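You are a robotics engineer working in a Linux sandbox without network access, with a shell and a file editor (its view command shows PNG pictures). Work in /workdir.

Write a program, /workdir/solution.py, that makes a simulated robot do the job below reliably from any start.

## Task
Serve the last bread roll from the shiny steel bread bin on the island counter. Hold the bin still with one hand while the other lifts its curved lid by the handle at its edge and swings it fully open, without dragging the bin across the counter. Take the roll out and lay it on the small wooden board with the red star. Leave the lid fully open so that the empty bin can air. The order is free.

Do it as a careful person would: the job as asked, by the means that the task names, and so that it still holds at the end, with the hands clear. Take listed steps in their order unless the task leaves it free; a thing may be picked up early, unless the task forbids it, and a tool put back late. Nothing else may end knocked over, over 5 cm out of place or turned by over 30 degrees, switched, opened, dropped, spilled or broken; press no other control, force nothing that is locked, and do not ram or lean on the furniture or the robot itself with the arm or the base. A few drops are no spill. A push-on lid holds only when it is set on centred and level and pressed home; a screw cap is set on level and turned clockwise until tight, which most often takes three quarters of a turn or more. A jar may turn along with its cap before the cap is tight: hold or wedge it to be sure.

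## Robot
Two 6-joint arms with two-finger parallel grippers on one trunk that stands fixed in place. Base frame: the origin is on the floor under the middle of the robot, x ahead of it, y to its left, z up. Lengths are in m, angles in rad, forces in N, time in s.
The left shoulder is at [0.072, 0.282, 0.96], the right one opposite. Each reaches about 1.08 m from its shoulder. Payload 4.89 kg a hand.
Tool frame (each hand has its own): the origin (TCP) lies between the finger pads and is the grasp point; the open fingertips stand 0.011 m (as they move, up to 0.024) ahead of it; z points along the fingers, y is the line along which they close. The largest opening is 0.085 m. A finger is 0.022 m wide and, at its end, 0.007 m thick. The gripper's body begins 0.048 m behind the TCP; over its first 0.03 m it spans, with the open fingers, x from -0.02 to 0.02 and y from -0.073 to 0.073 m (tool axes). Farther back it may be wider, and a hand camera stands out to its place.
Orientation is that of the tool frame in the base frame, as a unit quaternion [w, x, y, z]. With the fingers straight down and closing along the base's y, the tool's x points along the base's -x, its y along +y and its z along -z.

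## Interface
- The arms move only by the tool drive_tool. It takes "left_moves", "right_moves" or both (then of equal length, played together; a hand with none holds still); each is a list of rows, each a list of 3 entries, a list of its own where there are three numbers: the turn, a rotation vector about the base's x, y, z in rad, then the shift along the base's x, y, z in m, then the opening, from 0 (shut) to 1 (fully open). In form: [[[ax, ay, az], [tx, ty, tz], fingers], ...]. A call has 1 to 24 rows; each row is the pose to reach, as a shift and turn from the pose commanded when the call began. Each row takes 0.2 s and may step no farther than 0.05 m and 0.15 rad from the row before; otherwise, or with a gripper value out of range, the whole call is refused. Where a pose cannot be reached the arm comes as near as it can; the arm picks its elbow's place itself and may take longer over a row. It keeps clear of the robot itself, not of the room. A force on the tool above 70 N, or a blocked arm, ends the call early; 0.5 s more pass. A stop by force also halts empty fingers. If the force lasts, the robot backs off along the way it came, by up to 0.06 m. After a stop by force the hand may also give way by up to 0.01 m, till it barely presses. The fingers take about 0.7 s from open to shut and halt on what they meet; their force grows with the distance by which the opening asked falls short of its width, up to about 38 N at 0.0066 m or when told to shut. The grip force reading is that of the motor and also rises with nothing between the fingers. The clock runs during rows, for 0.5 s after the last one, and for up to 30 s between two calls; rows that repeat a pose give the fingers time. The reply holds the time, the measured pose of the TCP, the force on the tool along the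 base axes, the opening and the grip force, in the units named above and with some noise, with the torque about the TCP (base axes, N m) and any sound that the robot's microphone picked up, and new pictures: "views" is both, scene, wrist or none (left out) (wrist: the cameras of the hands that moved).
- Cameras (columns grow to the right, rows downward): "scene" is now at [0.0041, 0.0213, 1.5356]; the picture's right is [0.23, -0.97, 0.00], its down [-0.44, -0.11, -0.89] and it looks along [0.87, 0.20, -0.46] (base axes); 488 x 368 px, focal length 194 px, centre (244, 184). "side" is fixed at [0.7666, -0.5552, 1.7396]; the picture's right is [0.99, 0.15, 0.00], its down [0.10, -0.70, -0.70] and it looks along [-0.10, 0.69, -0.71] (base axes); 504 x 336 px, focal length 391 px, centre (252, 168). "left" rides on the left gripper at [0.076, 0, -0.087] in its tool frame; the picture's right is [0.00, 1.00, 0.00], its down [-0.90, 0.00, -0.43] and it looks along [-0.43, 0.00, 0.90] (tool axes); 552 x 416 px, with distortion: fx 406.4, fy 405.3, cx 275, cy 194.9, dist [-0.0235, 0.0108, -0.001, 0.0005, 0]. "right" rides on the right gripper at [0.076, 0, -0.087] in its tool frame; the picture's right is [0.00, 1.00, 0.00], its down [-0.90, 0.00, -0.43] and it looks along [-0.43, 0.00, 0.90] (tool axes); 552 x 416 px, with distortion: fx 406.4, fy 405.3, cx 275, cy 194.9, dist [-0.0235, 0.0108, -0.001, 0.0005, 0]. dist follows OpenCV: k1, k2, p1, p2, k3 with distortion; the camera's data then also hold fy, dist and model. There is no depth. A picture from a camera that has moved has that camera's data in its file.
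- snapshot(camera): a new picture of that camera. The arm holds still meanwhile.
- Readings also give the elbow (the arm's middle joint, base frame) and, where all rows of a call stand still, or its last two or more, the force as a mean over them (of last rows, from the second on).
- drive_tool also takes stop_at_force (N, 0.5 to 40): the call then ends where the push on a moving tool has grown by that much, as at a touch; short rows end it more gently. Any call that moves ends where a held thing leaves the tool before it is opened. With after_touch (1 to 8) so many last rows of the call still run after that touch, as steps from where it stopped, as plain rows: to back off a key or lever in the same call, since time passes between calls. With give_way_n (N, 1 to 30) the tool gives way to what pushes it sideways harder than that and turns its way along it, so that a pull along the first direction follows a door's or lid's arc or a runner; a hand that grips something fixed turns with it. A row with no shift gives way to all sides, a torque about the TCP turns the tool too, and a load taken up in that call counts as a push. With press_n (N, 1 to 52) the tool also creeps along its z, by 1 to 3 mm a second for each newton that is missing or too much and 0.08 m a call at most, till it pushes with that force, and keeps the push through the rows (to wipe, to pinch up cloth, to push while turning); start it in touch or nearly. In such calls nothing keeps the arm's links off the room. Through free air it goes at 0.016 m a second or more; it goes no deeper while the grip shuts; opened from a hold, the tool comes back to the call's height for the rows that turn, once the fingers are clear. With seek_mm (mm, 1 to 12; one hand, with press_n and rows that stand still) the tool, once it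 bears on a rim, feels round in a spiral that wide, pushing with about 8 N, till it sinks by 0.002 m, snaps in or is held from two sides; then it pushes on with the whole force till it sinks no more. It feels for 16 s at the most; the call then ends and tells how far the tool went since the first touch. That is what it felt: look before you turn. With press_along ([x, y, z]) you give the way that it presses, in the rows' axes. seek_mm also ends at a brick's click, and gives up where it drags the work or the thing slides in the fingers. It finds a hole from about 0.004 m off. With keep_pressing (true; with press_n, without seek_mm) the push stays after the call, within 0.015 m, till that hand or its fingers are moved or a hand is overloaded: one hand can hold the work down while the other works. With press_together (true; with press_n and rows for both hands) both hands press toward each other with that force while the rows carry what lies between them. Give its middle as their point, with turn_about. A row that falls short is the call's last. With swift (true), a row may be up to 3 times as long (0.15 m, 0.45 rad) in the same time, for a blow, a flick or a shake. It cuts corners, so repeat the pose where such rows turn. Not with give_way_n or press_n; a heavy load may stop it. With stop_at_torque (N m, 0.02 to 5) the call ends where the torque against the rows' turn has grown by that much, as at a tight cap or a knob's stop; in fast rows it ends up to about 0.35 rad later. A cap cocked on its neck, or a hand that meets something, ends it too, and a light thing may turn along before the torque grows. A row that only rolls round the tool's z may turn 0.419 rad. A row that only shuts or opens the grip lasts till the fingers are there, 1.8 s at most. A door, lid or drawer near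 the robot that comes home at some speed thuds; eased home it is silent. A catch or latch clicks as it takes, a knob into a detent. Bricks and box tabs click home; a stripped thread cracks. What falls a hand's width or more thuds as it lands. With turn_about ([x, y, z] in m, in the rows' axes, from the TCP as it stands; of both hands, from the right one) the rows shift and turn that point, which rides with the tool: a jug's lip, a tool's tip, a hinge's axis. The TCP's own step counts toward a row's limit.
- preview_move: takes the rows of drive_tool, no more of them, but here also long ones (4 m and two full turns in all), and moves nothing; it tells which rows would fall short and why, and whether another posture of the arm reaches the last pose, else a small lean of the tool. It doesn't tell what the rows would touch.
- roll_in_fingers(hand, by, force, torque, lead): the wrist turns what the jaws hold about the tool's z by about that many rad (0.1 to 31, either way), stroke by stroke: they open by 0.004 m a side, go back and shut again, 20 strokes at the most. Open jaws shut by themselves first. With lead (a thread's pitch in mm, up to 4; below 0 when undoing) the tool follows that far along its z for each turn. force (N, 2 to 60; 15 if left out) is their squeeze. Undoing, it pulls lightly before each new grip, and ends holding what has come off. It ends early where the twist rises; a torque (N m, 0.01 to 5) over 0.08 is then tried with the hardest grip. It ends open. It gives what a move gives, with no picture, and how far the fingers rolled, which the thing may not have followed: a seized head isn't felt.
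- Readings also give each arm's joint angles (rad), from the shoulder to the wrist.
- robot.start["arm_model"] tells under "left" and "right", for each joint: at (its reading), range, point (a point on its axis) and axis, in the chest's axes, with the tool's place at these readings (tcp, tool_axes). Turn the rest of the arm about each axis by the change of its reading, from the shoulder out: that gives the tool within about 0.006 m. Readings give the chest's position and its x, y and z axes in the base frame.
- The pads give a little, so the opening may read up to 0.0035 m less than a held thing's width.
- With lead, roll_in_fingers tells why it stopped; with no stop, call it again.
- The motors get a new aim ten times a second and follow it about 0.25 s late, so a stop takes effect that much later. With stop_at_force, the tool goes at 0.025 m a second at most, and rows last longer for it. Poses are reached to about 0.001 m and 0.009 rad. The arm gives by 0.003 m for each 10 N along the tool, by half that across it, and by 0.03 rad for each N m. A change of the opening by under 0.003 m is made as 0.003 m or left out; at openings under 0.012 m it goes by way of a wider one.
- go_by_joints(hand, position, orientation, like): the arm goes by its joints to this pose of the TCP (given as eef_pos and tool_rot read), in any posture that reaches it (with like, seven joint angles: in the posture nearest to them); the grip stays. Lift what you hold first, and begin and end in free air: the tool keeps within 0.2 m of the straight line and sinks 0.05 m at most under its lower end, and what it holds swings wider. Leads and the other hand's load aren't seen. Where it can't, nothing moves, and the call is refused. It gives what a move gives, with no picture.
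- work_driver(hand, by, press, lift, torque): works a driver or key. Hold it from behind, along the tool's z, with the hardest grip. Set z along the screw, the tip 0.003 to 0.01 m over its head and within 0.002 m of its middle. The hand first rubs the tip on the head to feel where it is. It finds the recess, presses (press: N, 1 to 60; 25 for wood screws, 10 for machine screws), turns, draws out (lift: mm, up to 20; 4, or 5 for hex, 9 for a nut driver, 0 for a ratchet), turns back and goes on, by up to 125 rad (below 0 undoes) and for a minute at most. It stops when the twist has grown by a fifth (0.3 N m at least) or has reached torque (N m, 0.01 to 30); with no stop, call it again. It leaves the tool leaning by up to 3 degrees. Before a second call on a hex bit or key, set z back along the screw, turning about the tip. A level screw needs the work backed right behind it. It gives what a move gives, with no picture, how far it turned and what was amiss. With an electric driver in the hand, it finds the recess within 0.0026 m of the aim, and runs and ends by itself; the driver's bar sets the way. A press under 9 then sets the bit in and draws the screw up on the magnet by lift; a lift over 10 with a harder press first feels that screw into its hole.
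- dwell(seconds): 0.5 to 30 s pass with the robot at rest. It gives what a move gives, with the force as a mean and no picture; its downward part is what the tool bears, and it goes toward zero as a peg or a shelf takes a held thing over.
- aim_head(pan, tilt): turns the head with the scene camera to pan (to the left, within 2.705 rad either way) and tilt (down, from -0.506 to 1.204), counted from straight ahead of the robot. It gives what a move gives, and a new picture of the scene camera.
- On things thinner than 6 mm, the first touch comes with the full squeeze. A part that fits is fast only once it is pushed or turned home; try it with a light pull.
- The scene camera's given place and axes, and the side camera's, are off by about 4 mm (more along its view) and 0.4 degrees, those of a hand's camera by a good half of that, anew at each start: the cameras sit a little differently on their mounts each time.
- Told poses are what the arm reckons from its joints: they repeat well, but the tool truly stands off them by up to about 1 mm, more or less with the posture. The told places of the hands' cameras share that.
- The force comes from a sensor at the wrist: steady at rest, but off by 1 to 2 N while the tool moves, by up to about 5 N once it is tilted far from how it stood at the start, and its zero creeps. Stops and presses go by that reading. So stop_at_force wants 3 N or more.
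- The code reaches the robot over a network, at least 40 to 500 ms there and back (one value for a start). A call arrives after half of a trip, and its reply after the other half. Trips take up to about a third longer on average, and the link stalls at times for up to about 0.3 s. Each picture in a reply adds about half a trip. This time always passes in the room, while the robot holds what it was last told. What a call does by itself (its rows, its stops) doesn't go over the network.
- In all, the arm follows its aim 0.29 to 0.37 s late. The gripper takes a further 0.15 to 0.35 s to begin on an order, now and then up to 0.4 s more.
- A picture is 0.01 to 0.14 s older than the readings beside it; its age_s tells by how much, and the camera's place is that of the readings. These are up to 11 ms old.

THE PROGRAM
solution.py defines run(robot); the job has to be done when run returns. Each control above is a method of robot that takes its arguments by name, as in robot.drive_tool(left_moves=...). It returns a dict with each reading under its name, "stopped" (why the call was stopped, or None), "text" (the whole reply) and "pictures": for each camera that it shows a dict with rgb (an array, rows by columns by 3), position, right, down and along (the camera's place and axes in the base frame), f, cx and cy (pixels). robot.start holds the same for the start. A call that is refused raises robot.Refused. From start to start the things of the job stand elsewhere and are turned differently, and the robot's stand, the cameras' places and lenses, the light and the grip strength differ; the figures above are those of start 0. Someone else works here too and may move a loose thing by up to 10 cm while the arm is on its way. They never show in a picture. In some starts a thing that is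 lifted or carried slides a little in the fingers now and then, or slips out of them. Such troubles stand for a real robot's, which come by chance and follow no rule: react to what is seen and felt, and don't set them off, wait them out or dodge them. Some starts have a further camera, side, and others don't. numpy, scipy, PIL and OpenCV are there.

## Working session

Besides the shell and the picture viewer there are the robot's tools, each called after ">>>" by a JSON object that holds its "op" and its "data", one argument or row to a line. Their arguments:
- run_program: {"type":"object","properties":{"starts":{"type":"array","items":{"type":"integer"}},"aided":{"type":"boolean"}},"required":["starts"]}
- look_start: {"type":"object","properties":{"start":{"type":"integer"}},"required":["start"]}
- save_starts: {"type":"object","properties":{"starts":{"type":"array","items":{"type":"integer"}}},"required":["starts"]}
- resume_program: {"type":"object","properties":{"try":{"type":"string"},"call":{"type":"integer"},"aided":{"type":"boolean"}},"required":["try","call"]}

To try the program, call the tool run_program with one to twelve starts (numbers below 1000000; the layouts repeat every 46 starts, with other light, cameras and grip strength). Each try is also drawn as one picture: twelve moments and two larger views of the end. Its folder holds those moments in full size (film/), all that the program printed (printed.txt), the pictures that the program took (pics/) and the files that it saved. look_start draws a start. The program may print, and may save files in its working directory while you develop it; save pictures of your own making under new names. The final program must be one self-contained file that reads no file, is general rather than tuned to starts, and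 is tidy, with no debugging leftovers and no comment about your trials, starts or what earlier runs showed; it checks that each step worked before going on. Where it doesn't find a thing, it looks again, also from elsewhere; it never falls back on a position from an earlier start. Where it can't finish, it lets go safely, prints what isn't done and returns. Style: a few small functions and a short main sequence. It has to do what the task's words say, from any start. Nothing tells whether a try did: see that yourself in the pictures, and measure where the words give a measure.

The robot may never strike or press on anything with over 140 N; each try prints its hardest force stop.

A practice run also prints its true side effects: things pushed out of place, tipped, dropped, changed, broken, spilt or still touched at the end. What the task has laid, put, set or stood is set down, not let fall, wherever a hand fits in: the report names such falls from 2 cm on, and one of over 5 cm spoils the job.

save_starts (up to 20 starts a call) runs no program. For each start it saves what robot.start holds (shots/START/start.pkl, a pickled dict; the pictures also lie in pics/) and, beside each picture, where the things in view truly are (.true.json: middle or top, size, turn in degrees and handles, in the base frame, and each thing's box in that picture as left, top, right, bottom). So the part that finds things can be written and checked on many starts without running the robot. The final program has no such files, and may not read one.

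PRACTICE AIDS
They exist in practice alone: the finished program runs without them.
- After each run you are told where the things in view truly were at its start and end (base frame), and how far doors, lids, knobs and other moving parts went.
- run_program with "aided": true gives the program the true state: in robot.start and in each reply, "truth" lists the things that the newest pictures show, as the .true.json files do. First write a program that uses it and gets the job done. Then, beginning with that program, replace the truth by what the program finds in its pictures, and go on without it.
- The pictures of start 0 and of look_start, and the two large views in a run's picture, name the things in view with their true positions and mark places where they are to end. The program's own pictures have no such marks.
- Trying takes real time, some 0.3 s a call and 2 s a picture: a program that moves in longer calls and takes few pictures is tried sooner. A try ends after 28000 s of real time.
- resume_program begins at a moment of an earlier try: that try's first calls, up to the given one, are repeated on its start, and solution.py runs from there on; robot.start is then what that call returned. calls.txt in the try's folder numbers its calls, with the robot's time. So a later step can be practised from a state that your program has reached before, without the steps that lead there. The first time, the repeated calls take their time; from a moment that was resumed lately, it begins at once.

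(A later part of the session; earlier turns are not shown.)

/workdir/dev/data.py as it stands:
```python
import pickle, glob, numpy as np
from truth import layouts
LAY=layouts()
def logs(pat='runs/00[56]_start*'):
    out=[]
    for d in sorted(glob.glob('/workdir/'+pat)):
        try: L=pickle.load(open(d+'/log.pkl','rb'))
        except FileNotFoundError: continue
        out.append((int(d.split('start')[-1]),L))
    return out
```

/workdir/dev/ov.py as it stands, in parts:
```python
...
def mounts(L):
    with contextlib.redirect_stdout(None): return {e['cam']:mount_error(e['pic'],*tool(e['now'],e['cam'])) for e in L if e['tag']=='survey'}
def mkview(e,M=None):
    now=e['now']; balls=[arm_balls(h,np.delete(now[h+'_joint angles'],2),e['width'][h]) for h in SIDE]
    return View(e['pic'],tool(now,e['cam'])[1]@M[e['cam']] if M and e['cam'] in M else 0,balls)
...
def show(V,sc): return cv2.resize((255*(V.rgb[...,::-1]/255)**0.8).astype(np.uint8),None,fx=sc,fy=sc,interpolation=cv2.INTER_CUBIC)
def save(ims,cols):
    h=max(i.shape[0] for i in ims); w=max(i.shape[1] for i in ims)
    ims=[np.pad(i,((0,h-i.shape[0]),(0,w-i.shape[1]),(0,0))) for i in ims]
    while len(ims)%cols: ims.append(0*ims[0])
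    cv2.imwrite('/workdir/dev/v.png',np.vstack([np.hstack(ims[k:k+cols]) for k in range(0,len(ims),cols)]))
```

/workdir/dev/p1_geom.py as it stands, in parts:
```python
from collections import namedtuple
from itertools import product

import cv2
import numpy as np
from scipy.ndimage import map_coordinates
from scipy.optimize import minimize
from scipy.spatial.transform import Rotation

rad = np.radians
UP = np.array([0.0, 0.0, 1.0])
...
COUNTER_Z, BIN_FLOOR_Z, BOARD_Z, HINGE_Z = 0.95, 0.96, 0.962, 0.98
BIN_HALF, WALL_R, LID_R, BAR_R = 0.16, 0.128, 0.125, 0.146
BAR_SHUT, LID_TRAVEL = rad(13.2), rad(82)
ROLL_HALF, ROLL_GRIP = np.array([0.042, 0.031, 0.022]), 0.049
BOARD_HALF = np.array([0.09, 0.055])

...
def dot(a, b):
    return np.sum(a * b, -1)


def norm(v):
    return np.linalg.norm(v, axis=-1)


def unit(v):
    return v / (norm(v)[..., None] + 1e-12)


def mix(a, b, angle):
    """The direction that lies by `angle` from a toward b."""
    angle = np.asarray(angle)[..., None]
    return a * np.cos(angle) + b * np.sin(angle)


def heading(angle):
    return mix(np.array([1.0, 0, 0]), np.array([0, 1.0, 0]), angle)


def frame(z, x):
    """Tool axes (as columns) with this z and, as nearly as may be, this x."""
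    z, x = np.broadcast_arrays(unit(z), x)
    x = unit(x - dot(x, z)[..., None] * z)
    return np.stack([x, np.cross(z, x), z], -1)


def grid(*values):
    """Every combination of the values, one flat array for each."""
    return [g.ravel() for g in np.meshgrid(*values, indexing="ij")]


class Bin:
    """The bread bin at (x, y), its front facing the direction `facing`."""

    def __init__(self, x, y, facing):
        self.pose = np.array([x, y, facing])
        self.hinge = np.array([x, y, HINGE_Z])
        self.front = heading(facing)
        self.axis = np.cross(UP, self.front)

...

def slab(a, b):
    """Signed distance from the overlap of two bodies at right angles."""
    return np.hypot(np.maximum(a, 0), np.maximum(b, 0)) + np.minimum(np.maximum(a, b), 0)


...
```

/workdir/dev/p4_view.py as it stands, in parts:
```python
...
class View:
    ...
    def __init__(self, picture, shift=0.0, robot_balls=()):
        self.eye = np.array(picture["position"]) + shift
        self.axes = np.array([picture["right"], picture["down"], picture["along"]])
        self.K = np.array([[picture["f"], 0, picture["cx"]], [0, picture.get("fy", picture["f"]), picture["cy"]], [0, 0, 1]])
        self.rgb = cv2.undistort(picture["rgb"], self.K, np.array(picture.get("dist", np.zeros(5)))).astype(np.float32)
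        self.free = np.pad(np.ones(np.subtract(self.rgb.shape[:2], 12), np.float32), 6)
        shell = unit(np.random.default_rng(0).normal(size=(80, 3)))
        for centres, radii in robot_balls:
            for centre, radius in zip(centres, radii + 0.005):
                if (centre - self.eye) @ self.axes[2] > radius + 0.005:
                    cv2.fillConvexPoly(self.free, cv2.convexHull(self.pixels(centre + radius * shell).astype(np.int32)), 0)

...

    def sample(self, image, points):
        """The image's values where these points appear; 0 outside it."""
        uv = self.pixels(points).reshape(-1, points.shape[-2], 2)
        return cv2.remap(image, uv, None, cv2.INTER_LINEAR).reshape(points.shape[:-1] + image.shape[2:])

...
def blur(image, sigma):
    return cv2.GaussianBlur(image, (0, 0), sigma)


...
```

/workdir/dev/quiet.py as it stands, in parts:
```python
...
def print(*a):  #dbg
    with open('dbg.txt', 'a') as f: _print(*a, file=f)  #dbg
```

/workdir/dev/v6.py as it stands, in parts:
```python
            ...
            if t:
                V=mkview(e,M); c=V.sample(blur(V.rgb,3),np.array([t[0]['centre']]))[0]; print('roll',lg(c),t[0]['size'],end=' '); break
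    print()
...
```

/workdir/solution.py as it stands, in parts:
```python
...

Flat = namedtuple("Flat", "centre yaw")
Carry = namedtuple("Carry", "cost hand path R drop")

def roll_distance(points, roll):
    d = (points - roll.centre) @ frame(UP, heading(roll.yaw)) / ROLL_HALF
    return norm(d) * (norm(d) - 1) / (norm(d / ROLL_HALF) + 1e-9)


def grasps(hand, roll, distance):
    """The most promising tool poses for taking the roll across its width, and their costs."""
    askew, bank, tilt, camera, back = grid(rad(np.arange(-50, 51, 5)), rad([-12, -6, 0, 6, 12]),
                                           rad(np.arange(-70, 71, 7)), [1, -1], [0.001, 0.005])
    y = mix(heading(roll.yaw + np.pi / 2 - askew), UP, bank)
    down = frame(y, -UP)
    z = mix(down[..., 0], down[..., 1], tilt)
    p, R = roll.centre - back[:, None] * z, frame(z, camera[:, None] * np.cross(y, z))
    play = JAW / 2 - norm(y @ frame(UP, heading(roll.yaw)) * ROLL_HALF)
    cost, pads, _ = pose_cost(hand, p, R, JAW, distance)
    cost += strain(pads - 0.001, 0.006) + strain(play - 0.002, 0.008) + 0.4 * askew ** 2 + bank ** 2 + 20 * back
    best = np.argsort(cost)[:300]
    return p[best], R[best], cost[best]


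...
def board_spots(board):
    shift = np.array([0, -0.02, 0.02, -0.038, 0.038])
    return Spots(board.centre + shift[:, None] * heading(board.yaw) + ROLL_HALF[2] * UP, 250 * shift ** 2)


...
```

View /workdir/dev/v.png

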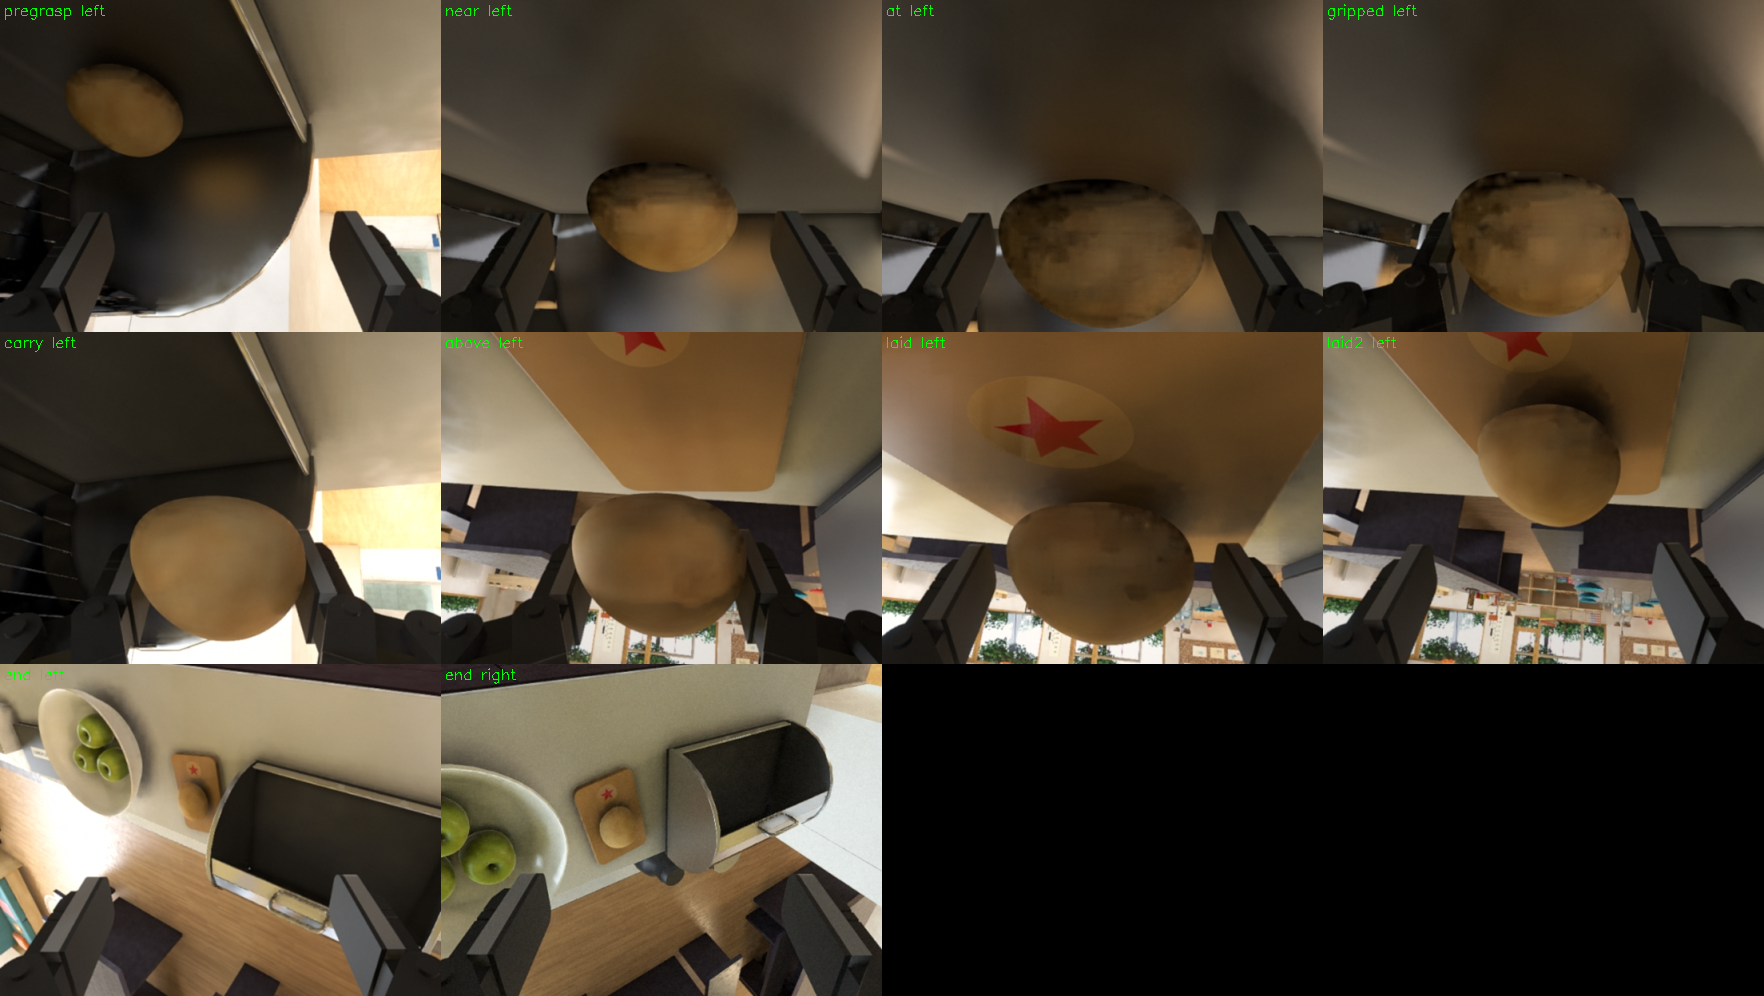

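```bash
cd /workdir/dev && sed -i "s/,t\[0\]\['size'\],end/,{k:v for k,v in t[0].items() if k not in ('name','box','centre')},end/" v6.py && python3 v6.py
```

```text
1 star 0.057 0.0014 207 [1.14 1.02] board [0.9  0.32] counter [0.2  0.06] roll [0.53 0.18] {'corners': [[0.744, 0.236, 0.978], [0.815, 0.219, 0.98], [0.818, 0.262, 0.978], [0.764, 0.281, 0.98]], 'top_z': 1.005} 
27 star 0.0604 -0.0003 228 [1.22 1.03] board [0.89 0.3 ] counter [0.33 0.09] roll [0.85 0.3 ] {'corners': [[0.964, 0.244, 0.98], [0.978, 0.204, 0.978], [1.035, 0.208, 0.98], [1.035, 0.257, 0.978]], 'top_z': 1.005} 
5 star 0.0624 0.0002 253 [1.48 1.09] board [0.88 0.33] counter [0.26 0.09] roll [0.53 0.15] {'corners': [[0.709, 0.181, 0.978], [0.772, 0.144, 0.98], [0.788, 0.184, 0.978], [0.741, 0.218, 0.98]], 'top_z': 1.005} 
10 star 0.0605 -0.0007 292 [1.55 1.15] board [0.93 0.35] counter [0.35 0.12] roll [0.64 0.21] {'corners': [[0.787, 0.157, 0.978], [0.856, 0.137, 0.98], [0.865, 0.174, 0.981], [0.808, 0.201, 0.98]], 'top_z': 1.005} 
12 star 0.0596 -0.0024 313 [1.26 1.1 ] board [0.99 0.39] counter [0.38 0.13] roll [0.81 0.31] {'corners': [[0.851, 0.254, 0.98], [0.866, 0.214, 0.978], [0.924, 0.22, 0.98], [0.922, 0.269, 0.978]], 'top_z': 1.005} 
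15 star 0.062 -0.0029 175 [1.01 0.94] board [0.86 0.28] counter [0.34 0.06] roll [0.96 0.31] {'corners': [[0.808, 0.352, 0.98], [0.84, 0.333, 0.981], [0.884, 0.378, 0.98], [0.848, 0.413, 0.978]], 'top_z': 1.005} 
17 star 0.0601 0.002 239 [1.5  1.09] board [0.88 0.34] counter [0.34 0.12] roll [0.94 0.34] {'corners': [[0.833, 0.23, 0.98], [0.853, 0.199, 0.981], [0.912, 0.218, 0.98], [0.897, 0.265, 0.978]], 'top_z': 1.005} 
21 star 0.0589 0.0013 273 [1.34 1.11] board [0.91 0.34] counter [0.34 0.1 ] roll [0.76 0.25] {'corners': [[0.753, 0.278, 0.978], [0.788, 0.214, 0.98], [0.822, 0.239, 0.978], [0.8, 0.293, 0.98]], 'top_z': 1.005} 
24 star 0.0601 0.0006 236 [1.35 1.  ] board [0.92 0.35] counter [0.22 0.08] roll [0.88 0.31] {'corners': [[0.785, 0.198, 0.98], [0.827, 0.187, 0.978], [0.856, 0.237, 0.98], [0.815, 0.264, 0.978]], 'top_z': 1.005} 
28 star 0.0611 0.0033 137 [1.31 0.94] board [0.9 0.3] counter [0.24 0.06] roll [0.83 0.27] {'corners': [[0.724, 0.27, 0.978], [0.778, 0.221, 0.98], [0.802, 0.257, 0.978], [0.763, 0.3, 0.98]], 'top_z': 1.005} 
4 star 0.0595 -0.0005 282 [1.45 1.09] board [0.93 0.36] counter [0.34 0.11] roll [0.89 0.33] {'corners': [[0.819, 0.26, 0.98], [0.846, 0.227, 0.978], [0.898, 0.252, 0.98], [0.88, 0.298, 0.978]], 'top_z': 1.005} 
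46 star 0.0628 -0.0003 190 [1.02 0.92] board [0.89 0.29] counter [0.34 0.06] roll [0.89 0.29] {'corners': [[0.868, 0.236, 0.98], [0.91, 0.241, 0.978], [0.918, 0.298, 0.98], [0.869, 0.308, 0.978]], 'top_z': 1.005} 
59 star 0.0554 -0.0006 212 [1.26 1.  ] board [0.97 0.35] counter [0.33 0.11] roll [0.6  0.19] {'corners': [[0.726, 0.178, 0.978], [0.797, 0.163, 0.98], [0.799, 0.206, 0.978], [0.744, 0.224, 0.98]], 'top_z': 1.005} 
6 star 0.0579 -0.0009 191 [1.1  0.97] board [1.   0.36] counter [0.31 0.09] roll [0.9 0.3] {'corners': [[0.918, 0.185, 0.98], [0.96, 0.19, 0.978], [0.968, 0.248, 0.98], [0.92, 0.258, 0.978]], 'top_z': 1.005} 
77 star 0.0594 0.0006 264 [1.28 1.08] board [0.95 0.36] counter [0.37 0.13] roll [0.77 0.28] {'corners': [[0.927, 0.201, 0.98], [0.947, 0.163, 0.978], [1.003, 0.177, 0.98], [0.995, 0.225, 0.978]], 'top_z': 1.005} 
0 []
3 []
6 []
9 []
12 []
15 []
18 []
21 []
24 []
27 []
30 []
33 []
```

View /workdir/dev/v.png

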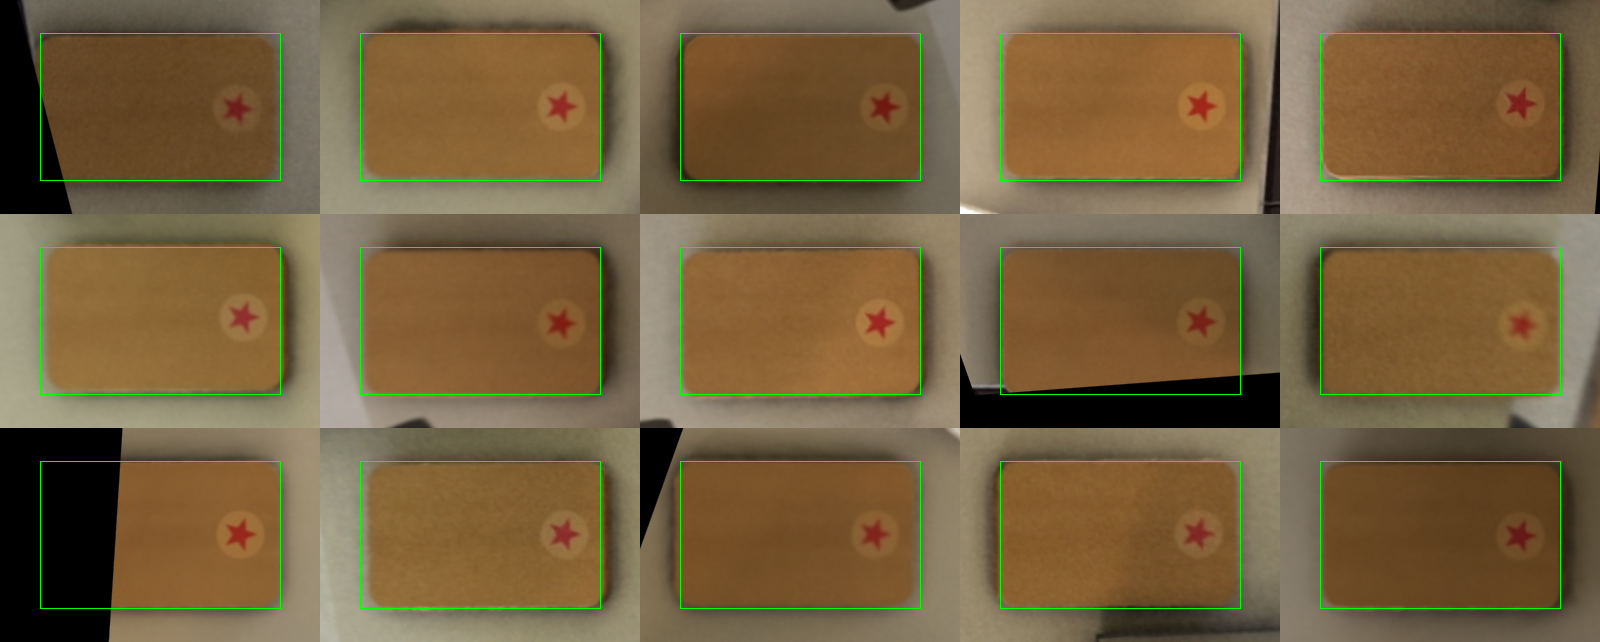

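```bash
cd /workdir/dev && python3 - <<'E'
import re
s=open('p1_geom.py').read()
a=s.index('class Bin:'); b=s.index('def slab(')
s=s[:a]+'''class Flat:
    """A thing that lies level, with its middle at (x, y, z) and its own x toward yaw."""

    def __init__(self, x, y, yaw, z):
        self.pose, self.centre, self.axes = np.array([x, y, yaw]), np.array([x, y, z]), frame(UP, heading(yaw))

    def local(self, points):
        return (points - self.centre) @ self.axes


class Bin(Flat):
    """The bread bin, centred on its hinge and facing along its own x, with its lid `opened` by an angle."""

    def __init__(self, x, y, facing, opened=0.0):
        super().__init__(x, y, facing, HINGE_Z)
        self.opened, (self.front, self.axis, _) = opened, self.axes.T

    def at(self, angle, radius, along=0.0):
        return (self.centre + np.asarray(radius)[..., None] * mix(self.front, UP, angle)
                + np.asarray(along)[..., None] * self.axis)

    def holds(self, points):
        return (np.abs(self.local(points)[..., :2]) < [WALL_R, BIN_HALF]).all(-1)

    def distance(self, points, swinging=False):
        """Distance of points from the bin; while the lid swings it counts as solid and without its handle."""
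        f, a, h = np.moveaxis(self.local(points), -1, 0)
        r, beyond = np.hypot(f, np.maximum(h, 0)), np.abs(a) - BIN_HALF
        body = r - LID_R
        if self.opened > LID_TRAVEL / 2 and not swinging:
            edge = np.hypot(f - 0.122 * np.cos(self.opened), h - 0.122 * np.sin(self.opened)) - 0.004
            back = np.where(np.arctan2(np.maximum(h, 0), f) > self.opened, np.abs(r - 0.119) - 0.007, edge)
            sill = slab(np.abs(f - 0.124) - 0.004, h)
            body = np.minimum(np.minimum(back, sill), slab(np.abs(f) - WALL_R, points[..., 2] - BIN_FLOOR_Z))
        bar = np.hypot(f - 0.138 * np.cos(BAR_SHUT + self.opened), h - 0.138 * np.sin(BAR_SHUT + self.opened))
        walls, handle = slab(r - WALL_R, np.abs(beyond + 0.004) - 0.004), slab(bar - 0.013, np.abs(a) - 0.043)
        return np.min([slab(body, beyond), walls] + ([] if swinging else [handle]), 0)


class Counter:
    """What is known of the things on the counter."""

    bin = board = bowl = None

    def height(self, points):
        """The height of what a thing would lie on at these places."""
        return np.where(self.bin.holds(points), BIN_FLOOR_Z, np.where(self.on_board(points), BOARD_Z, COUNTER_Z))

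    def on_board(self, points, margin=0.0):
        return (np.abs(self.board.local(points)[..., :2]) < BOARD_HALF - margin).all(-1)

    def distance(self, points, swinging=False):
        """Distance of points from the counter and the things on it; before these are found, from all that is low."""
        z = points[..., 2]
        parts = [z - COUNTER_Z, self.bin.distance(points, swinging) if self.bin else z - ABOVE_ALL]
        if self.board:
            parts.append(slab((np.abs(self.board.local(points)[..., :2]) - BOARD_HALF).max(-1), z - BOARD_Z))
        if self.bowl:
            parts.append(slab(norm(self.bowl.local(points)[..., :2]) - BOWL_R - 0.005, z - BOWL_Z - 0.01))
        return np.min(parts, 0)


'''+s[b:]
s=s.replace("BOARD_HALF = np.array([0.09, 0.055])","BOARD_HALF, STAR_AT = np.array([0.089, 0.054]), 0.06\nBOWL_R, BOWL_Z, ABOVE_ALL = 0.145, 1.037, 1.15")
s=s.replace("from itertools import product\n","").replace("from scipy.ndimage import map_coordinates\nfrom scipy.optimize import minimize\n","")
open('p1_geom.py','w').write(s)
s=open('p4_view.py').read()
s=s.replace('''        self.free = np.pad(''','''        red, green, blue = np.moveaxis(np.log(blur(self.rgb, 1) + 10), -1, 0)
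        self.warmth, self.redness = red - blue, red - green
        self.free = np.pad(''')
s=s.replace('''    def sample(self''','''    def soften(self, image, spread):
        """The image blurred by about so many metres at the counter, and blank where the robot hides things."""
        free = self.free.reshape(self.free.shape + (1,) * (image.ndim - 2))
        return blur(image * free, max(0.6, spread * self.K[0, 0] / norm(self.eye - self.focus)))

    def sample(self''')
open('p4_view.py','w').write(s)
E
cat p4_view.py | head -50
```

```text
from p3_motion import *  #dev


# ---------------------------------------------------------------- seeing

class View:
    """A picture without lens distortion, its camera, and where the robot's own parts hide things."""

    def __init__(self, picture, shift=0.0, robot_balls=()):
        self.eye = np.array(picture["position"]) + shift
        self.axes = np.array([picture["right"], picture["down"], picture["along"]])
        self.K = np.array([[picture["f"], 0, picture["cx"]], [0, picture.get("fy", picture["f"]), picture["cy"]], [0, 0, 1]])
        self.rgb = cv2.undistort(picture["rgb"], self.K, np.array(picture.get("dist", np.zeros(5)))).astype(np.float32)
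        red, green, blue = np.moveaxis(np.log(blur(self.rgb, 1) + 10), -1, 0)
        self.warmth, self.redness = red - blue, red - green
        self.free = np.pad(np.ones(np.subtract(self.rgb.shape[:2], 12), np.float32), 6)
        shell = unit(np.random.default_rng(0).normal(size=(80, 3)))
        for centres, radii in robot_balls:
            for centre, radius in zip(centres, radii + 0.005):
                if (centre - self.eye) @ self.axes[2] > radius + 0.005:
                    cv2.fillConvexPoly(self.free, cv2.convexHull(self.pixels(centre + radius * shell).astype(np.int32)), 0)

    def pixels(self, points):
        p = (points - self.eye).astype(np.float32) @ (self.K @ self.axes).T.astype(np.float32)
        return p[..., :2] / np.maximum(p[..., 2:], 1e-3)

    def soften(self, image, spread):
        """The image blurred by about so many metres at the counter, and blank where the robot hides things."""
        free = self.free.reshape(self.free.shape + (1,) * (image.ndim - 2))
        return blur(image * free, max(0.6, spread * self.K[0, 0] / norm(self.eye - self.focus)))

    def sample(self, image, points):
        """The image's values where these points appear; 0 outside it."""
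        uv = self.pixels(points).reshape(-1, points.shape[-2], 2)
        return cv2.remap(image, uv, None, cv2.INTER_LINEAR).reshape(points.shape[:-1] + image.shape[2:])

    def edges(self, spread):
        """Each pixel's edge as a vector at twice the gradient's angle, weak and strong edges alike."""
        down, right = np.gradient(blur(np.log(self.rgb + 20), 0.9), axis=(0, 1))
        field = np.stack([(right ** 2 - down ** 2).sum(-1), (2 * right * down).sum(-1)], -1)
        return blur(field * (self.free / (blur(norm(field), 3) + 3e-4))[..., None], spread)

    def agreement(self, field, points, tangents):
        """How well the picture's edges run along these tangents at these points."""
        u, v = np.moveaxis(self.pixels(points + 0.001 * tangents) - self.pixels(points), -1, 0)
        e = self.sample(field, points)
        return (e[..., 0] * (v * v - u * u) - 2 * e[..., 1] * u * v) / (u * u + v * v + 1e-6)


def blur(image, sigma):
```

```bash
cd /workdir/dev && cat > p4_view.py <<'E'
from p3_motion import *  #dev


# ---------------------------------------------------------------- seeing

class View:
    """A picture without lens distortion, its camera, and what it shows where the robot is not in the way."""

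    def __init__(self, picture, shift=0.0, robot_balls=()):
        self.eye = np.array(picture["position"]) + shift
        self.axes = np.array([picture["right"], picture["down"], picture["along"]])
        self.K = np.array([[picture["f"], 0, picture["cx"]], [0, picture.get("fy", picture["f"]), picture["cy"]], [0, 0, 1]])
        self.rgb = cv2.undistort(picture["rgb"], self.K, np.array(picture.get("dist", np.zeros(5)))).astype(np.float32)
        self.free = np.pad(np.ones(np.subtract(self.rgb.shape[:2], 12), np.float32), 6)
        shell = unit(np.random.default_rng(0).normal(size=(80, 3)))
        for centres, radii in robot_balls:
            for centre, radius in zip(centres, radii + 0.005):
                if (centre - self.eye) @ self.axes[2] > radius + 0.005:
                    cv2.fillConvexPoly(self.free, cv2.convexHull(self.pixels(centre + radius * shell).astype(np.int32)), 0)
        self.tone = cv2.GaussianBlur(np.log(self.rgb + 15), (0, 0), 0.9)
        self.warmth, self.redness = self.tone[..., 0] - self.tone[..., 2], self.tone[..., 0] - self.tone[..., 1]
        # Each pixel's edge as a vector at twice the gradient's angle, weak and strong edges alike.
        down, right = np.gradient(self.tone, axis=(0, 1))
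        edges = np.stack([(right ** 2 - down ** 2).sum(-1), (2 * right * down).sum(-1)], -1)
        self.edges = edges * (self.free / (cv2.GaussianBlur(norm(edges), (0, 0), 3) + 3e-4))[..., None]

    def pixels(self, points):
        p = (points - self.eye).astype(np.float32) @ (self.K @ self.axes).T.astype(np.float32)
        return p[..., :2] / np.maximum(p[..., 2:], 1e-3)

    def sample(self, image, points, spread=0.0):
        """The image's values where the points appear, blurred over about `spread` metres; 0 outside it."""
        sigma = np.clip(spread * self.K[0, 0] / norm(points[..., 0, :] - self.eye).mean(), 0.6, 12)
        uv = self.pixels(points).reshape(-1, points.shape[-2], 2)
        values = cv2.remap(cv2.GaussianBlur(image, (0, 0), sigma), uv, None, cv2.INTER_LINEAR)
        return values.reshape(points.shape[:-1] + image.shape[2:])

    def agreement(self, points, tangents, spread):
        """How well the picture's edges run along these tangents at these points: about 1 if so, 0 by chance."""
        u, v = np.moveaxis(self.pixels(points + 0.001 * tangents) - self.pixels(points), -1, 0)
        e = self.sample(self.edges, points, spread)
        return (e[..., 0] * (v * v - u * u) - 2 * e[..., 1] * u * v) / (u * u + v * v + 1e-6)


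def ramp(value, low, high):
    return np.clip((value - low) / (high - low), 0, 1)


def climb(score, start, spreads, steps):
    """The nearby peak of a score, followed from a blurred match down to a sharp one, and its height."""
    offsets = np.unique(np.stack(grid(*[np.arange(-3, 4)] * 3), -1) * steps, axis=0)
    for spread in spreads:
        for step in (spread, spread / 3):
            heights = score(start + step * offsets, spread)
            start = start + step * offsets[heights.argmax()]
    return start, heights.max()


def search(score, xs, ys, yaws, spreads, steps):
    """The best pose (x, y, yaw) near the given ones, either way round, and its score."""
    poses = np.stack(grid(xs, ys, yaws), -1)
    heights = np.concatenate([score(part, spreads[0]) for part in np.array_split(poses, len(poses) // 3000 + 1)])
    peaks = []
    for _ in range(3):
        best = poses[heights.argmax()]
        heights[(norm((poses - best)[:, :2]) < 0.025) & (np.abs(np.sin(poses[:, 2] - best[2])) < 0.3)] = -np.inf
        peaks += [climb(score, best + [0, 0, flip], spreads[1:], steps) for flip in (0, np.pi)]
    return max(peaks, key=lambda peak: peak[1])


def place(points, poses, shift=1):
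    """Points (or, without shift, directions) of a thing's own frame for each of its poses (x, y, yaw)."""
    return points @ np.swapaxes(frame(UP, heading(poses[:, 2])), 1, 2) + poses[:, None] * [shift, shift, 0]


def strokes(ends, count):
    """Points along straight strokes, given by their ends, and the tangents there."""
    a, b = np.moveaxis(np.array(ends, float), -2, 0)
    share = (np.arange(count)[:, None, None] + 0.5) / count
    return (a + share * (b - a)).reshape(-1, 3), np.tile(unit(b - a), (count, 1))


def mount_error(picture, p, R):
    """How far a hand's camera sits off its told place (tool axes), from where it sees the open finger pads."""
    x, inner, rubber, outer, root, tip = 0.0112, 0.0427, 0.0444, 0.0494, -0.0261, 0.0085
    pad = np.array([[(x, outer, root), (x, outer, tip)], [(x, rubber, root), (x, rubber, tip)],
                    [(x, rubber, tip), (x, outer, tip)], [(x, rubber, root), (x, outer, root)],
                    [(0.008, inner, 0.0115), (-0.006, inner, 0.0115)], [(-0.0106, inner, -0.014), (-0.0106, inner, 0.0045)]])
    points, tangents = strokes(np.vstack([pad, pad * [1, -1, 1]]), 10)
    view = View(picture)
    score = lambda errors, spread: view.agreement(p + (points - errors[:, None]) @ R.T, tangents @ R.T, spread).mean(-1)
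    error, height = climb(score, np.zeros(3), (0.001, 0.0002), 2.5)
    print('   mount', np.round(error, 4), '%.2f' % height)  #dbg
    return error if height > 1 else np.zeros(3)
E
cat > p5_find.py <<'E'
from p4_view import *  #dev


@lru_cache
def bin_edges(opened):
    """The bin's edges in its own frame: points, tangents, the side each is seen from, and the handle's thickness."""
    bin_, parts = Bin(0, 0, 0), []

    def add(ends, count, face, radius=0.0):
        points, tangents = strokes(ends, count)
        parts.append((points, tangents, np.tile(np.broadcast_to(face, (len(ends), 3)), (count, 1)), np.full(len(points), radius)))

    lid, back = opened + rad(np.arange(0.2, 100, 16)), rad(np.arange(106.4, 170, 15.2))
    angles = np.r_[lid, back[back > lid[-1]]]
    add(bin_.at(angles[:, None], np.where(angles > lid[-1], 0.1175, LID_R)[:, None], [-0.15, 0.15]), 5, mix(bin_.front, UP, angles))
    arc, bar = rad(np.arange(0, 180, 15)), BAR_SHUT + opened
    radial, outward = mix(bin_.front, UP, arc + rad(7.5)), mix(bin_.front, UP, bar) + 0.5 * UP
    for s in (1, -1):
        add([[(0.124 * s, -0.15, BIN_FLOOR_Z), (0.124 * s, 0.15, BIN_FLOOR_Z)]], 5, s * bin_.front)
        add([[(-0.12, 0.1605 * s, 0.961), (0.12, 0.1605 * s, 0.961)]], 8, s * bin_.axis)
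        for along, face in ((0.151, radial), (0.1605, radial), (0.1605, s * bin_.axis)):
            add(bin_.at(arc[:, None] + rad([0, 15]), WALL_R + 0.001, s * along), 1, face)
        add([bin_.at(bar, BAR_R, [-0.033, 0.033])], 5, outward, 0.0045 * s)
        add(bin_.at(bar, [0.128, 0.14], [[-0.038], [0.038]]), 2, outward, 0.0045 * s)
    return [np.concatenate(part) for part in zip(*parts)]


def bin_score(views, opened, poses, spread, per_point=False):
    """How well the views show the bin in these poses: in all, or on average over its edges in sight."""
    points, tangents, faces, radius = bin_edges(opened)
    points, tangents, faces = place(points, poses), place(tangents, poses, 0), place(faces, poses, 0)
    total, count = 0, 5
    for view in views:
        sight = unit(view.eye - points)
        outline, facing = points + radius[:, None] * unit(np.cross(sight, tangents)), dot(faces, sight) > 0.1
        total = total + dot(view.agreement(outline, tangents, spread), facing)
        if per_point:
            count = count + dot(view.sample(view.free, outline), facing)
    return total / count if per_point else total


def fit_bin(views, pose, opened, spreads=(0.003, 0.001), turn=6):
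    """The bin near this pose, or None if the views do not show it there."""
    pose = climb(partial(bin_score, views, opened), pose, spreads, [1, 1, turn])[0]
    quality = [bin_score([view], opened, pose[None], 0.001, True)[0] for view in views]
    print('   fit_bin', np.round(pose, 4), np.round(quality, 2), 'opened %.1f' % np.degrees(opened))  #dbg
    return Bin(*pose, opened) if min(quality) > 0.55 else None


def find_bin(views, opened):
    pose = search(partial(bin_score, views, opened), np.arange(0.65, 1.05, 0.015), np.arange(-0.3, 0.55, 0.015),
                  rad(np.arange(0, 180, 6)), (0.007, 0.005, 0.002), [1, 1, 6])[0]
    return fit_bin(views[:2], pose, opened)


def lid_angle(views, bin_):
    angles = rad(np.arange(0, 85))
    heights = [bin_score(views, angle, bin_.pose[None], 0.0015)[0] for angle in angles]
    print('   lid', np.argmax(heights), np.round(np.sort(heights)[::-1][[0, 8]]))  #dbg
    return angles[np.argmax(heights)]


def board_score(views, poses, spread):
    """For each view up to 1 for wood that fills the board's outline and ends there, and up to 0.5 for the star."""
    u, v = grid(np.linspace(-1, 1, 7), np.linspace(-1, 1, 5))
    rim = np.maximum(np.abs(u), np.abs(v)) == 1
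    at = lambda xy: place(np.c_[xy, np.full(len(xy), BOARD_Z)], poses)
    inside, outside, star = at(np.c_[u, v] * (BOARD_HALF - 0.007)), at((np.c_[u, v] * (BOARD_HALF + 0.01))[rim]), at([[STAR_AT, 0]])
    total = 0
    for view in views:
        wood = view.free * ramp(view.warmth, 0.5, 0.7) * ramp(view.redness, 0.1, 0.2)
        filled = view.sample(wood, inside, spread).mean(-1) - 1.5 * view.sample(wood, outside, spread).mean(-1)
        red = view.sample(view.free * ramp(view.redness, 0.5, 0.7), star, spread + 0.002)[:, 0]
        total = total + np.maximum(filled, -0.2) + 0.5 * red
    return total


def find_board(views):
    pose, height = search(partial(board_score, views), np.arange(0.55, 1.1, 0.02), np.arange(-0.5, 0.6, 0.02),
                          rad(np.arange(0, 180, 15)), (0.01, 0.006, 0.003), [1, 1, 12])
    print('   board', np.round(pose, 4), '%.2f' % height, [round(float(board_score([v], pose[None], 0.003)[0]), 2) for v in views])  #dbg
    return Flat(*pose, BOARD_Z) if height > 0.9 else None


def find_bowl(views):
    """The fruit bowl, which the arms have to keep clear of, by its rim."""
    around = rad(np.arange(0, 360, 6))
    rim, tangents = BOWL_R * heading(around) + BOWL_Z * UP, heading(around + np.pi / 2)
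    score = lambda poses, spread: sum(view.agreement(rim + poses[:, None] * [1, 1, 0], tangents, spread).mean(-1) for view in views)
    pose, height = search(score, np.arange(0.6, 1.05, 0.01), np.arange(-0.7, 0.7, 0.01), [0], (0.006, 0.004), [1, 1, 0])
    print('   bowl', np.round(pose, 4), '%.2f' % height)  #dbg
    return Flat(*pose, BOWL_Z) if height > 0.7 else None


def roll_score(views, counter, poses, spread):
    """How well the views show the outline of a roll in these poses, filled with the colour of crust."""
    centre = poses * [1, 1, 0]
    centre[:, 2] = counter.height(centre) + ROLL_HALF[2]
    axes, around = np.swapaxes(frame(UP, heading(poses[:, 2])), 1, 2), rad(np.arange(0, 360, 12))
    total = 0
    for view in views:
        sight = (axes @ (view.eye - centre)[..., None])[..., 0] / ROLL_HALF
        across, near = frame(sight, [1.0, 0.01, 0.02])[:, None], 1 / dot(sight, sight)[:, None, None]
        ring, tangents = (mix(across[..., 0], across[..., 1], around + turn) * ROLL_HALF @ axes for turn in (0, np.pi / 2))
        middle = centre[:, None] + near * (view.eye - centre)[:, None]
        crust = view.free * ramp(view.warmth, 0.25, 0.4) * ramp(view.redness, 0.05, 0.12)
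        filled = view.sample(crust, middle + 0.6 * ring[:, ::3], spread).mean(-1)
        total = total + filled * view.agreement(middle + np.sqrt(1 - near) * ring, unit(tangents), spread).mean(-1)
    return total


def find_roll(views, counter, near=None):
    """The roll, anywhere on the counter or within a few centimetres of `near`."""
    xs, ys = (np.arange(0.5, 1.15, 0.012), np.arange(-0.5, 0.65, 0.012)) if near is None else near[:2, None] + np.arange(-0.04, 0.041, 0.008)
    pose, height = search(partial(roll_score, views, counter), xs, ys, rad(np.arange(0, 180, 30)), (0.005, 0.003, 0.0012), [1, 1, 40])
    print('   roll', np.round(pose, 4), '%.2f' % height, [round(float(roll_score([v], counter, pose[None], 0.0012)[0]), 2) for v in views])  #dbg
    return Flat(*pose, counter.height(pose * [1, 1, 0]) + ROLL_HALF[2]) if height > 0.6 else None
E
sed -i 's/^from collections import namedtuple$/from collections import namedtuple\nfrom functools import lru_cache, partial/' p1_geom.py
cat > v7.py <<'E'
from ov import *
from p5_find import *
import time
def err(p,t): 
    B=Bin(*t); d=np.r_[p[:2]-t[:2],0]; return '%5.1f %5.1f %5.2f'%(1000*d@B.front,1000*d@B.axis,np.degrees((p[2]-t[2]+np.pi)%(2*np.pi)-np.pi))
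for s,L in logs():
    t=np.array(LAY[s%46]['bin']); M=mounts(L); t0=time.time(); print('START',s)
    views=[mkview(e,M) for e in L if e['tag']=='survey']
    C=Counter(); C.bin=find_bin(views,0.0); C.board=find_board(views); C.bowl=find_bowl(views); lid_angle(views,C.bin)
    close=[mkview(e,M) for e in L if e['tag'] in('hold','grasp')]
    b2=fit_bin(close,C.bin.pose,0.0,(0.002,0.0006),0)
    end=[mkview(e,M) for e in L if e['tag']=='end']; lid_angle(end,b2)
    find_roll(views,C); r=find_roll(end,C); out=[]
    for e in L:
        if e['tag']=='roll':
            r=find_roll([mkview(e,M)],C); tr=[x for x in e['truth'] if x['name']=='bread roll']
            if tr and r: out.append(err(r.pose,np.r_[tr[0]['centre'][:2],t[2]]))
    print('==',err(C.bin.pose,t),'|',err(b2.pose,t),'|',err(C.board.pose,np.array(LAY[s%46]['board'])),'|',out,'%.1f s'%(time.time()-t0))
E
python3 v7.py > o.txt; head -36 o.txt; grep == o.txt
```

```text
START 1
   fit_bin [0.8577 0.253  4.5029] [1.33 0.93] opened 0.0
   board [ 0.728  -0.123   6.4414] 2.16 [0.98, 1.19]Traceback (most recent call last):
  File "/workdir/dev/v7.py", line 9, in <module>
    C=Counter(); C.bin=find_bin(views,0.0); C.board=find_board(views); C.bowl=find_bowl(views); lid_angle(views,C.bin)
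                                                    ~~~~~~~~~~^^^^^^^
  File "/workdir/dev/p5_find.py", line 82, in find_board
    return Flat(*pose, BOARD_Z) if height > 0.9 else None
           ~~~~^^^^^^^^^^^^^^^^
TypeError: Flat.__new__() takes 3 positional arguments but 5 were given
```

```bash
cd /workdir/dev && python3 - <<'E'
s=open('p2_plan.py').read()
s=s.replace('Flat = namedtuple("Flat", "centre yaw")\n','')
s=s.replace("(points - roll.centre) @ frame(UP, heading(roll.yaw)) / ROLL_HALF","roll.local(points) / ROLL_HALF")
s=s.replace("heading(roll.yaw + np.pi / 2 - askew)","heading(roll.pose[2] + np.pi / 2 - askew)")
s=s.replace("y @ frame(UP, heading(roll.yaw)) * ROLL_HALF","y @ roll.axes * ROLL_HALF")
s=s.replace("heading(board.yaw)","board.axes[:, 0]")
open('p2_plan.py','w').write(s)
E
python3 v7.py > o.txt; head -36 o.txt; grep == o.txt
```

```text
START 1
   fit_bin [0.8577 0.253  4.5029] [1.33 0.93] opened 0.0
   board [ 0.728  -0.123   6.4414] 2.16 [0.98, 1.19]
   bowl [0.85   0.1813 0.    ] 0.41
   lid 0 [231. 173.]
   fit_bin [0.8579 0.2535 4.5029] [1.2  0.64] opened 0.0
   lid 82 [168. 149.]
   roll [ 0.7758 -0.1022  5.1676] 1.04 [0.57, 0.47]
   roll [0.783  0.2356 0.2036] 2.05 [2.0, 0.05]
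   roll [0.7846 0.2394 3.0732] 1.19 [1.2]
   roll [0.7846 0.2404 3.0572] 1.38 [1.38]
==   0.1  -0.3  0.00 |  -0.4  -0.2  0.00 |  -2.4   3.5 -0.94 | ['  6.3   2.0 -81.92', '  5.4   1.8 -82.84'] 7.3 s
START 27
   fit_bin [0.9383 0.1943 1.7702] [1.37 1.15] opened 0.0
   board [ 0.867  -0.105   4.1528] 2.51 [1.22, 1.29]
   bowl [0.8727 0.184  0.    ] 0.55
   lid 0 [256. 207.]
   fit_bin [0.9376 0.194  1.7702] [1.19 0.69] opened 0.0
   lid 83 [246. 213.]
   roll [ 0.8544 -0.0582  1.1228] 0.85 [0.3, 0.56]
   roll [ 1.005  0.234 -0.064] 1.81 [0.03, 1.78]
   roll [0.9994 0.2356 0.344 ] 1.29 [1.29]
   roll [1.003  0.237  6.1036] 1.44 [1.44]
==  -1.7   0.0 -0.57 |  -1.9   0.8 -0.57 |   2.2  -3.3  1.94 | ['  4.3   2.8 -82.29', '  4.9  -1.0 -112.29'] 6.8 s
START 5
   fit_bin [0.824  0.165  4.2108] [1.29 1.05] opened 0.0
   board [ 0.905 -0.17   0.288] 1.69 [0.45, 1.25]
   bowl [0.8253 0.1173 0.    ] 0.46
   lid 0 [211. 147.]
   fit_bin [0.8235 0.1651 4.2108] [1.04 0.83] opened 0.0
   lid 82 [186. 157.]
   roll [ 0.9388 -0.1356  5.4236] 1.02 [0.6, 0.42]
   roll [ 0.7492  0.1726 -0.264 ] 2.09 [1.99, 0.1]
   roll [0.75   0.173  2.7896] 1.25 [1.25]
   roll [0.7484 0.1736 2.786 ] 1.56 [1.56]
==  -1.4   0.4  0.26 |  -1.2  -0.1  0.26 |   0.4   4.1 -2.50 | ['  5.2   2.9 -81.17', '  5.5   1.2 -81.37'] 6.8 s
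==   0.1  -0.3  0.00 |  -0.4  -0.2  0.00 |  -2.4   3.5 -0.94 | ['  6.3   2.0 -81.92', '  5.4   1.8 -82.84'] 7.3 s
==  -1.7   0.0 -0.57 |  -1.9   0.8 -0.57 |   2.2  -3.3  1.94 | ['  4.3   2.8 -82.29', '  4.9  -1.0 -112.29'] 6.8 s
==  -1.4   0.4  0.26 |  -1.2  -0.1  0.26 |   0.4   4.1 -2.50 | ['  5.2   2.9 -81.17', '  5.5   1.2 -81.37'] 6.8 s
==  -0.2  -0.7 -0.29 |  -0.6  -1.1 -0.29 |   0.1  -2.0  1.38 | ['  5.1   4.2 -82.88', '  4.0   4.5 100.13'] 6.9 s
==   0.3  -0.1 -0.05 |   0.6  -0.8 -0.05 |   0.3  -2.0  0.88 | ['  5.5   3.0 -82.71', '  0.8  -7.6 -116.83'] 7.0 sTraceback (most recent call last):
  File "/workdir/dev/v7.py", line 9, in <module>
    C=Counter(); C.bin=find_bin(views,0.0); C.board=find_board(views); C.bowl=find_bowl(views); lid_angle(views,C.bin)
                                                                                                ~~~~~~~~~^^^^^^^^^^^^^
  File "/workdir/dev/p5_find.py", line 58, in lid_angle
    heights = [bin_score(views, angle, bin_.pose[None], 0.0015)[0] for angle in angles]
                                       ^^^^^^^^^
AttributeError: 'NoneType' object has no attribute 'pose'
```

```bash
cd /workdir/dev && tail -4 o.txt; cat > v8.py <<'E'
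from ov import *
import p5_find
from p5_find import *
data=[]
for s,L in logs():
    t=np.array(LAY[s%46]['bin']); M=mounts(L); B=Bin(*t)
    vs=[mkview(e,M) for e in L if e['tag']=='roll']
    tr=[x for e in L for x in e['truth'] if x['name']=='bread roll'][0]
    if len(vs)==2: data.append((s,B,vs,np.r_[tr['centre'][:2],t[2]+np.pi/2]))
class C:
    z=0.96
    def height(self,p): return self.z
def total(m):
    p5_find.ROLL_HALF=m[:3]; c=C(); c.z=m[3]-m[2]; out=[]
    for s,B,vs,p in data:
        q,h=climb(partial(roll_score,vs,c),p,(0.002,0.001),[1,1,40]); d=np.r_[q[:2]-p[:2],0]; out.append([h/2,1000*d@B.front,1000*d@B.axis,np.degrees(q[2]-p[2])])
    return np.array(out)
m=np.array([0.042,0.031,0.022,0.982]); best=total(m)[:,0].mean()
for it in range(4):
    for k in range(4):
        for d in (0.001,-0.001):
            while True:
                m2=m.copy(); m2[k]+=d; h=total(m2)[:,0].mean()
                if h<=best: break
                m,best=m2,h
    print(m,best)
print(total(m).round(2))
p5_find.ROLL_HALF=m[:3]; ims=[]
for s,B,vs,p in data[:6]:
    c=C(); c.z=m[3]-m[2]; q,h=climb(partial(roll_score,vs,c),p,(0.002,0.001),[1,1,40]); R=Flat(*q,m[3])
    for V in vs:
        im=show(V,2.5); P=R.centre+(unit(np.random.default_rng(0).normal(size=(3000,3)))*m[:3])@R.axes.T
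        cv2.polylines(im,[cv2.convexHull(((V.pixels(P)+0.5)*2.5).astype(np.int32))],True,(0,255,0),1)
        u,v=((V.pixels(R.centre))*2.5).astype(int); im=np.pad(im,((200,200),(200,200),(0,0))); ims.append(im[v:v+400,u:u+400])
save(ims,4)
E
time python3 v8.py
```

```text
START 15
   fit_bin [0.821  0.3003 2.578 ] [0.5  1.38] opened 0.0
   board [ 0.816  -0.012   3.5812] 2.43 [1.21, 1.22]
   bowl [0.9873 0.1027 0.    ] 0.42
[0.042 0.035 0.023 0.982] 1.405271299680074
[0.043 0.034 0.024 0.981] 1.447021190325419
[0.043 0.034 0.024 0.981] 1.447021190325419
[0.043 0.034 0.024 0.981] 1.447021190325419
[[ 1.4   2.09 -0.24 -0.76]
 [ 1.62  1.58  1.03 -3.06]
 [ 1.56  1.65 -0.23 -2.29]
 [ 1.52  1.38  2.75  2.29]
 [ 1.11  0.89  0.81 -3.82]
 [ 1.27  3.11 -1.2  -9.17]
 [ 1.52  1.78 -0.26 -4.58]
 [ 1.56  1.58  1.4  -3.82]
 [ 1.55  2.41  0.3  -2.29]
 [ 1.56  2.85  0.27 -2.29]
 [ 1.47  0.54  0.84 -6.88]
 [ 1.25  5.67  0.67 -2.29]
 [ 1.35  3.07 -0.08 -5.35]
 [ 1.31  1.33  0.33 -3.06]
 [ 1.65  2.92 -0.76 -3.06]]
real	0m25.562s
user	0m24.592s
sys	0m0.691s
```

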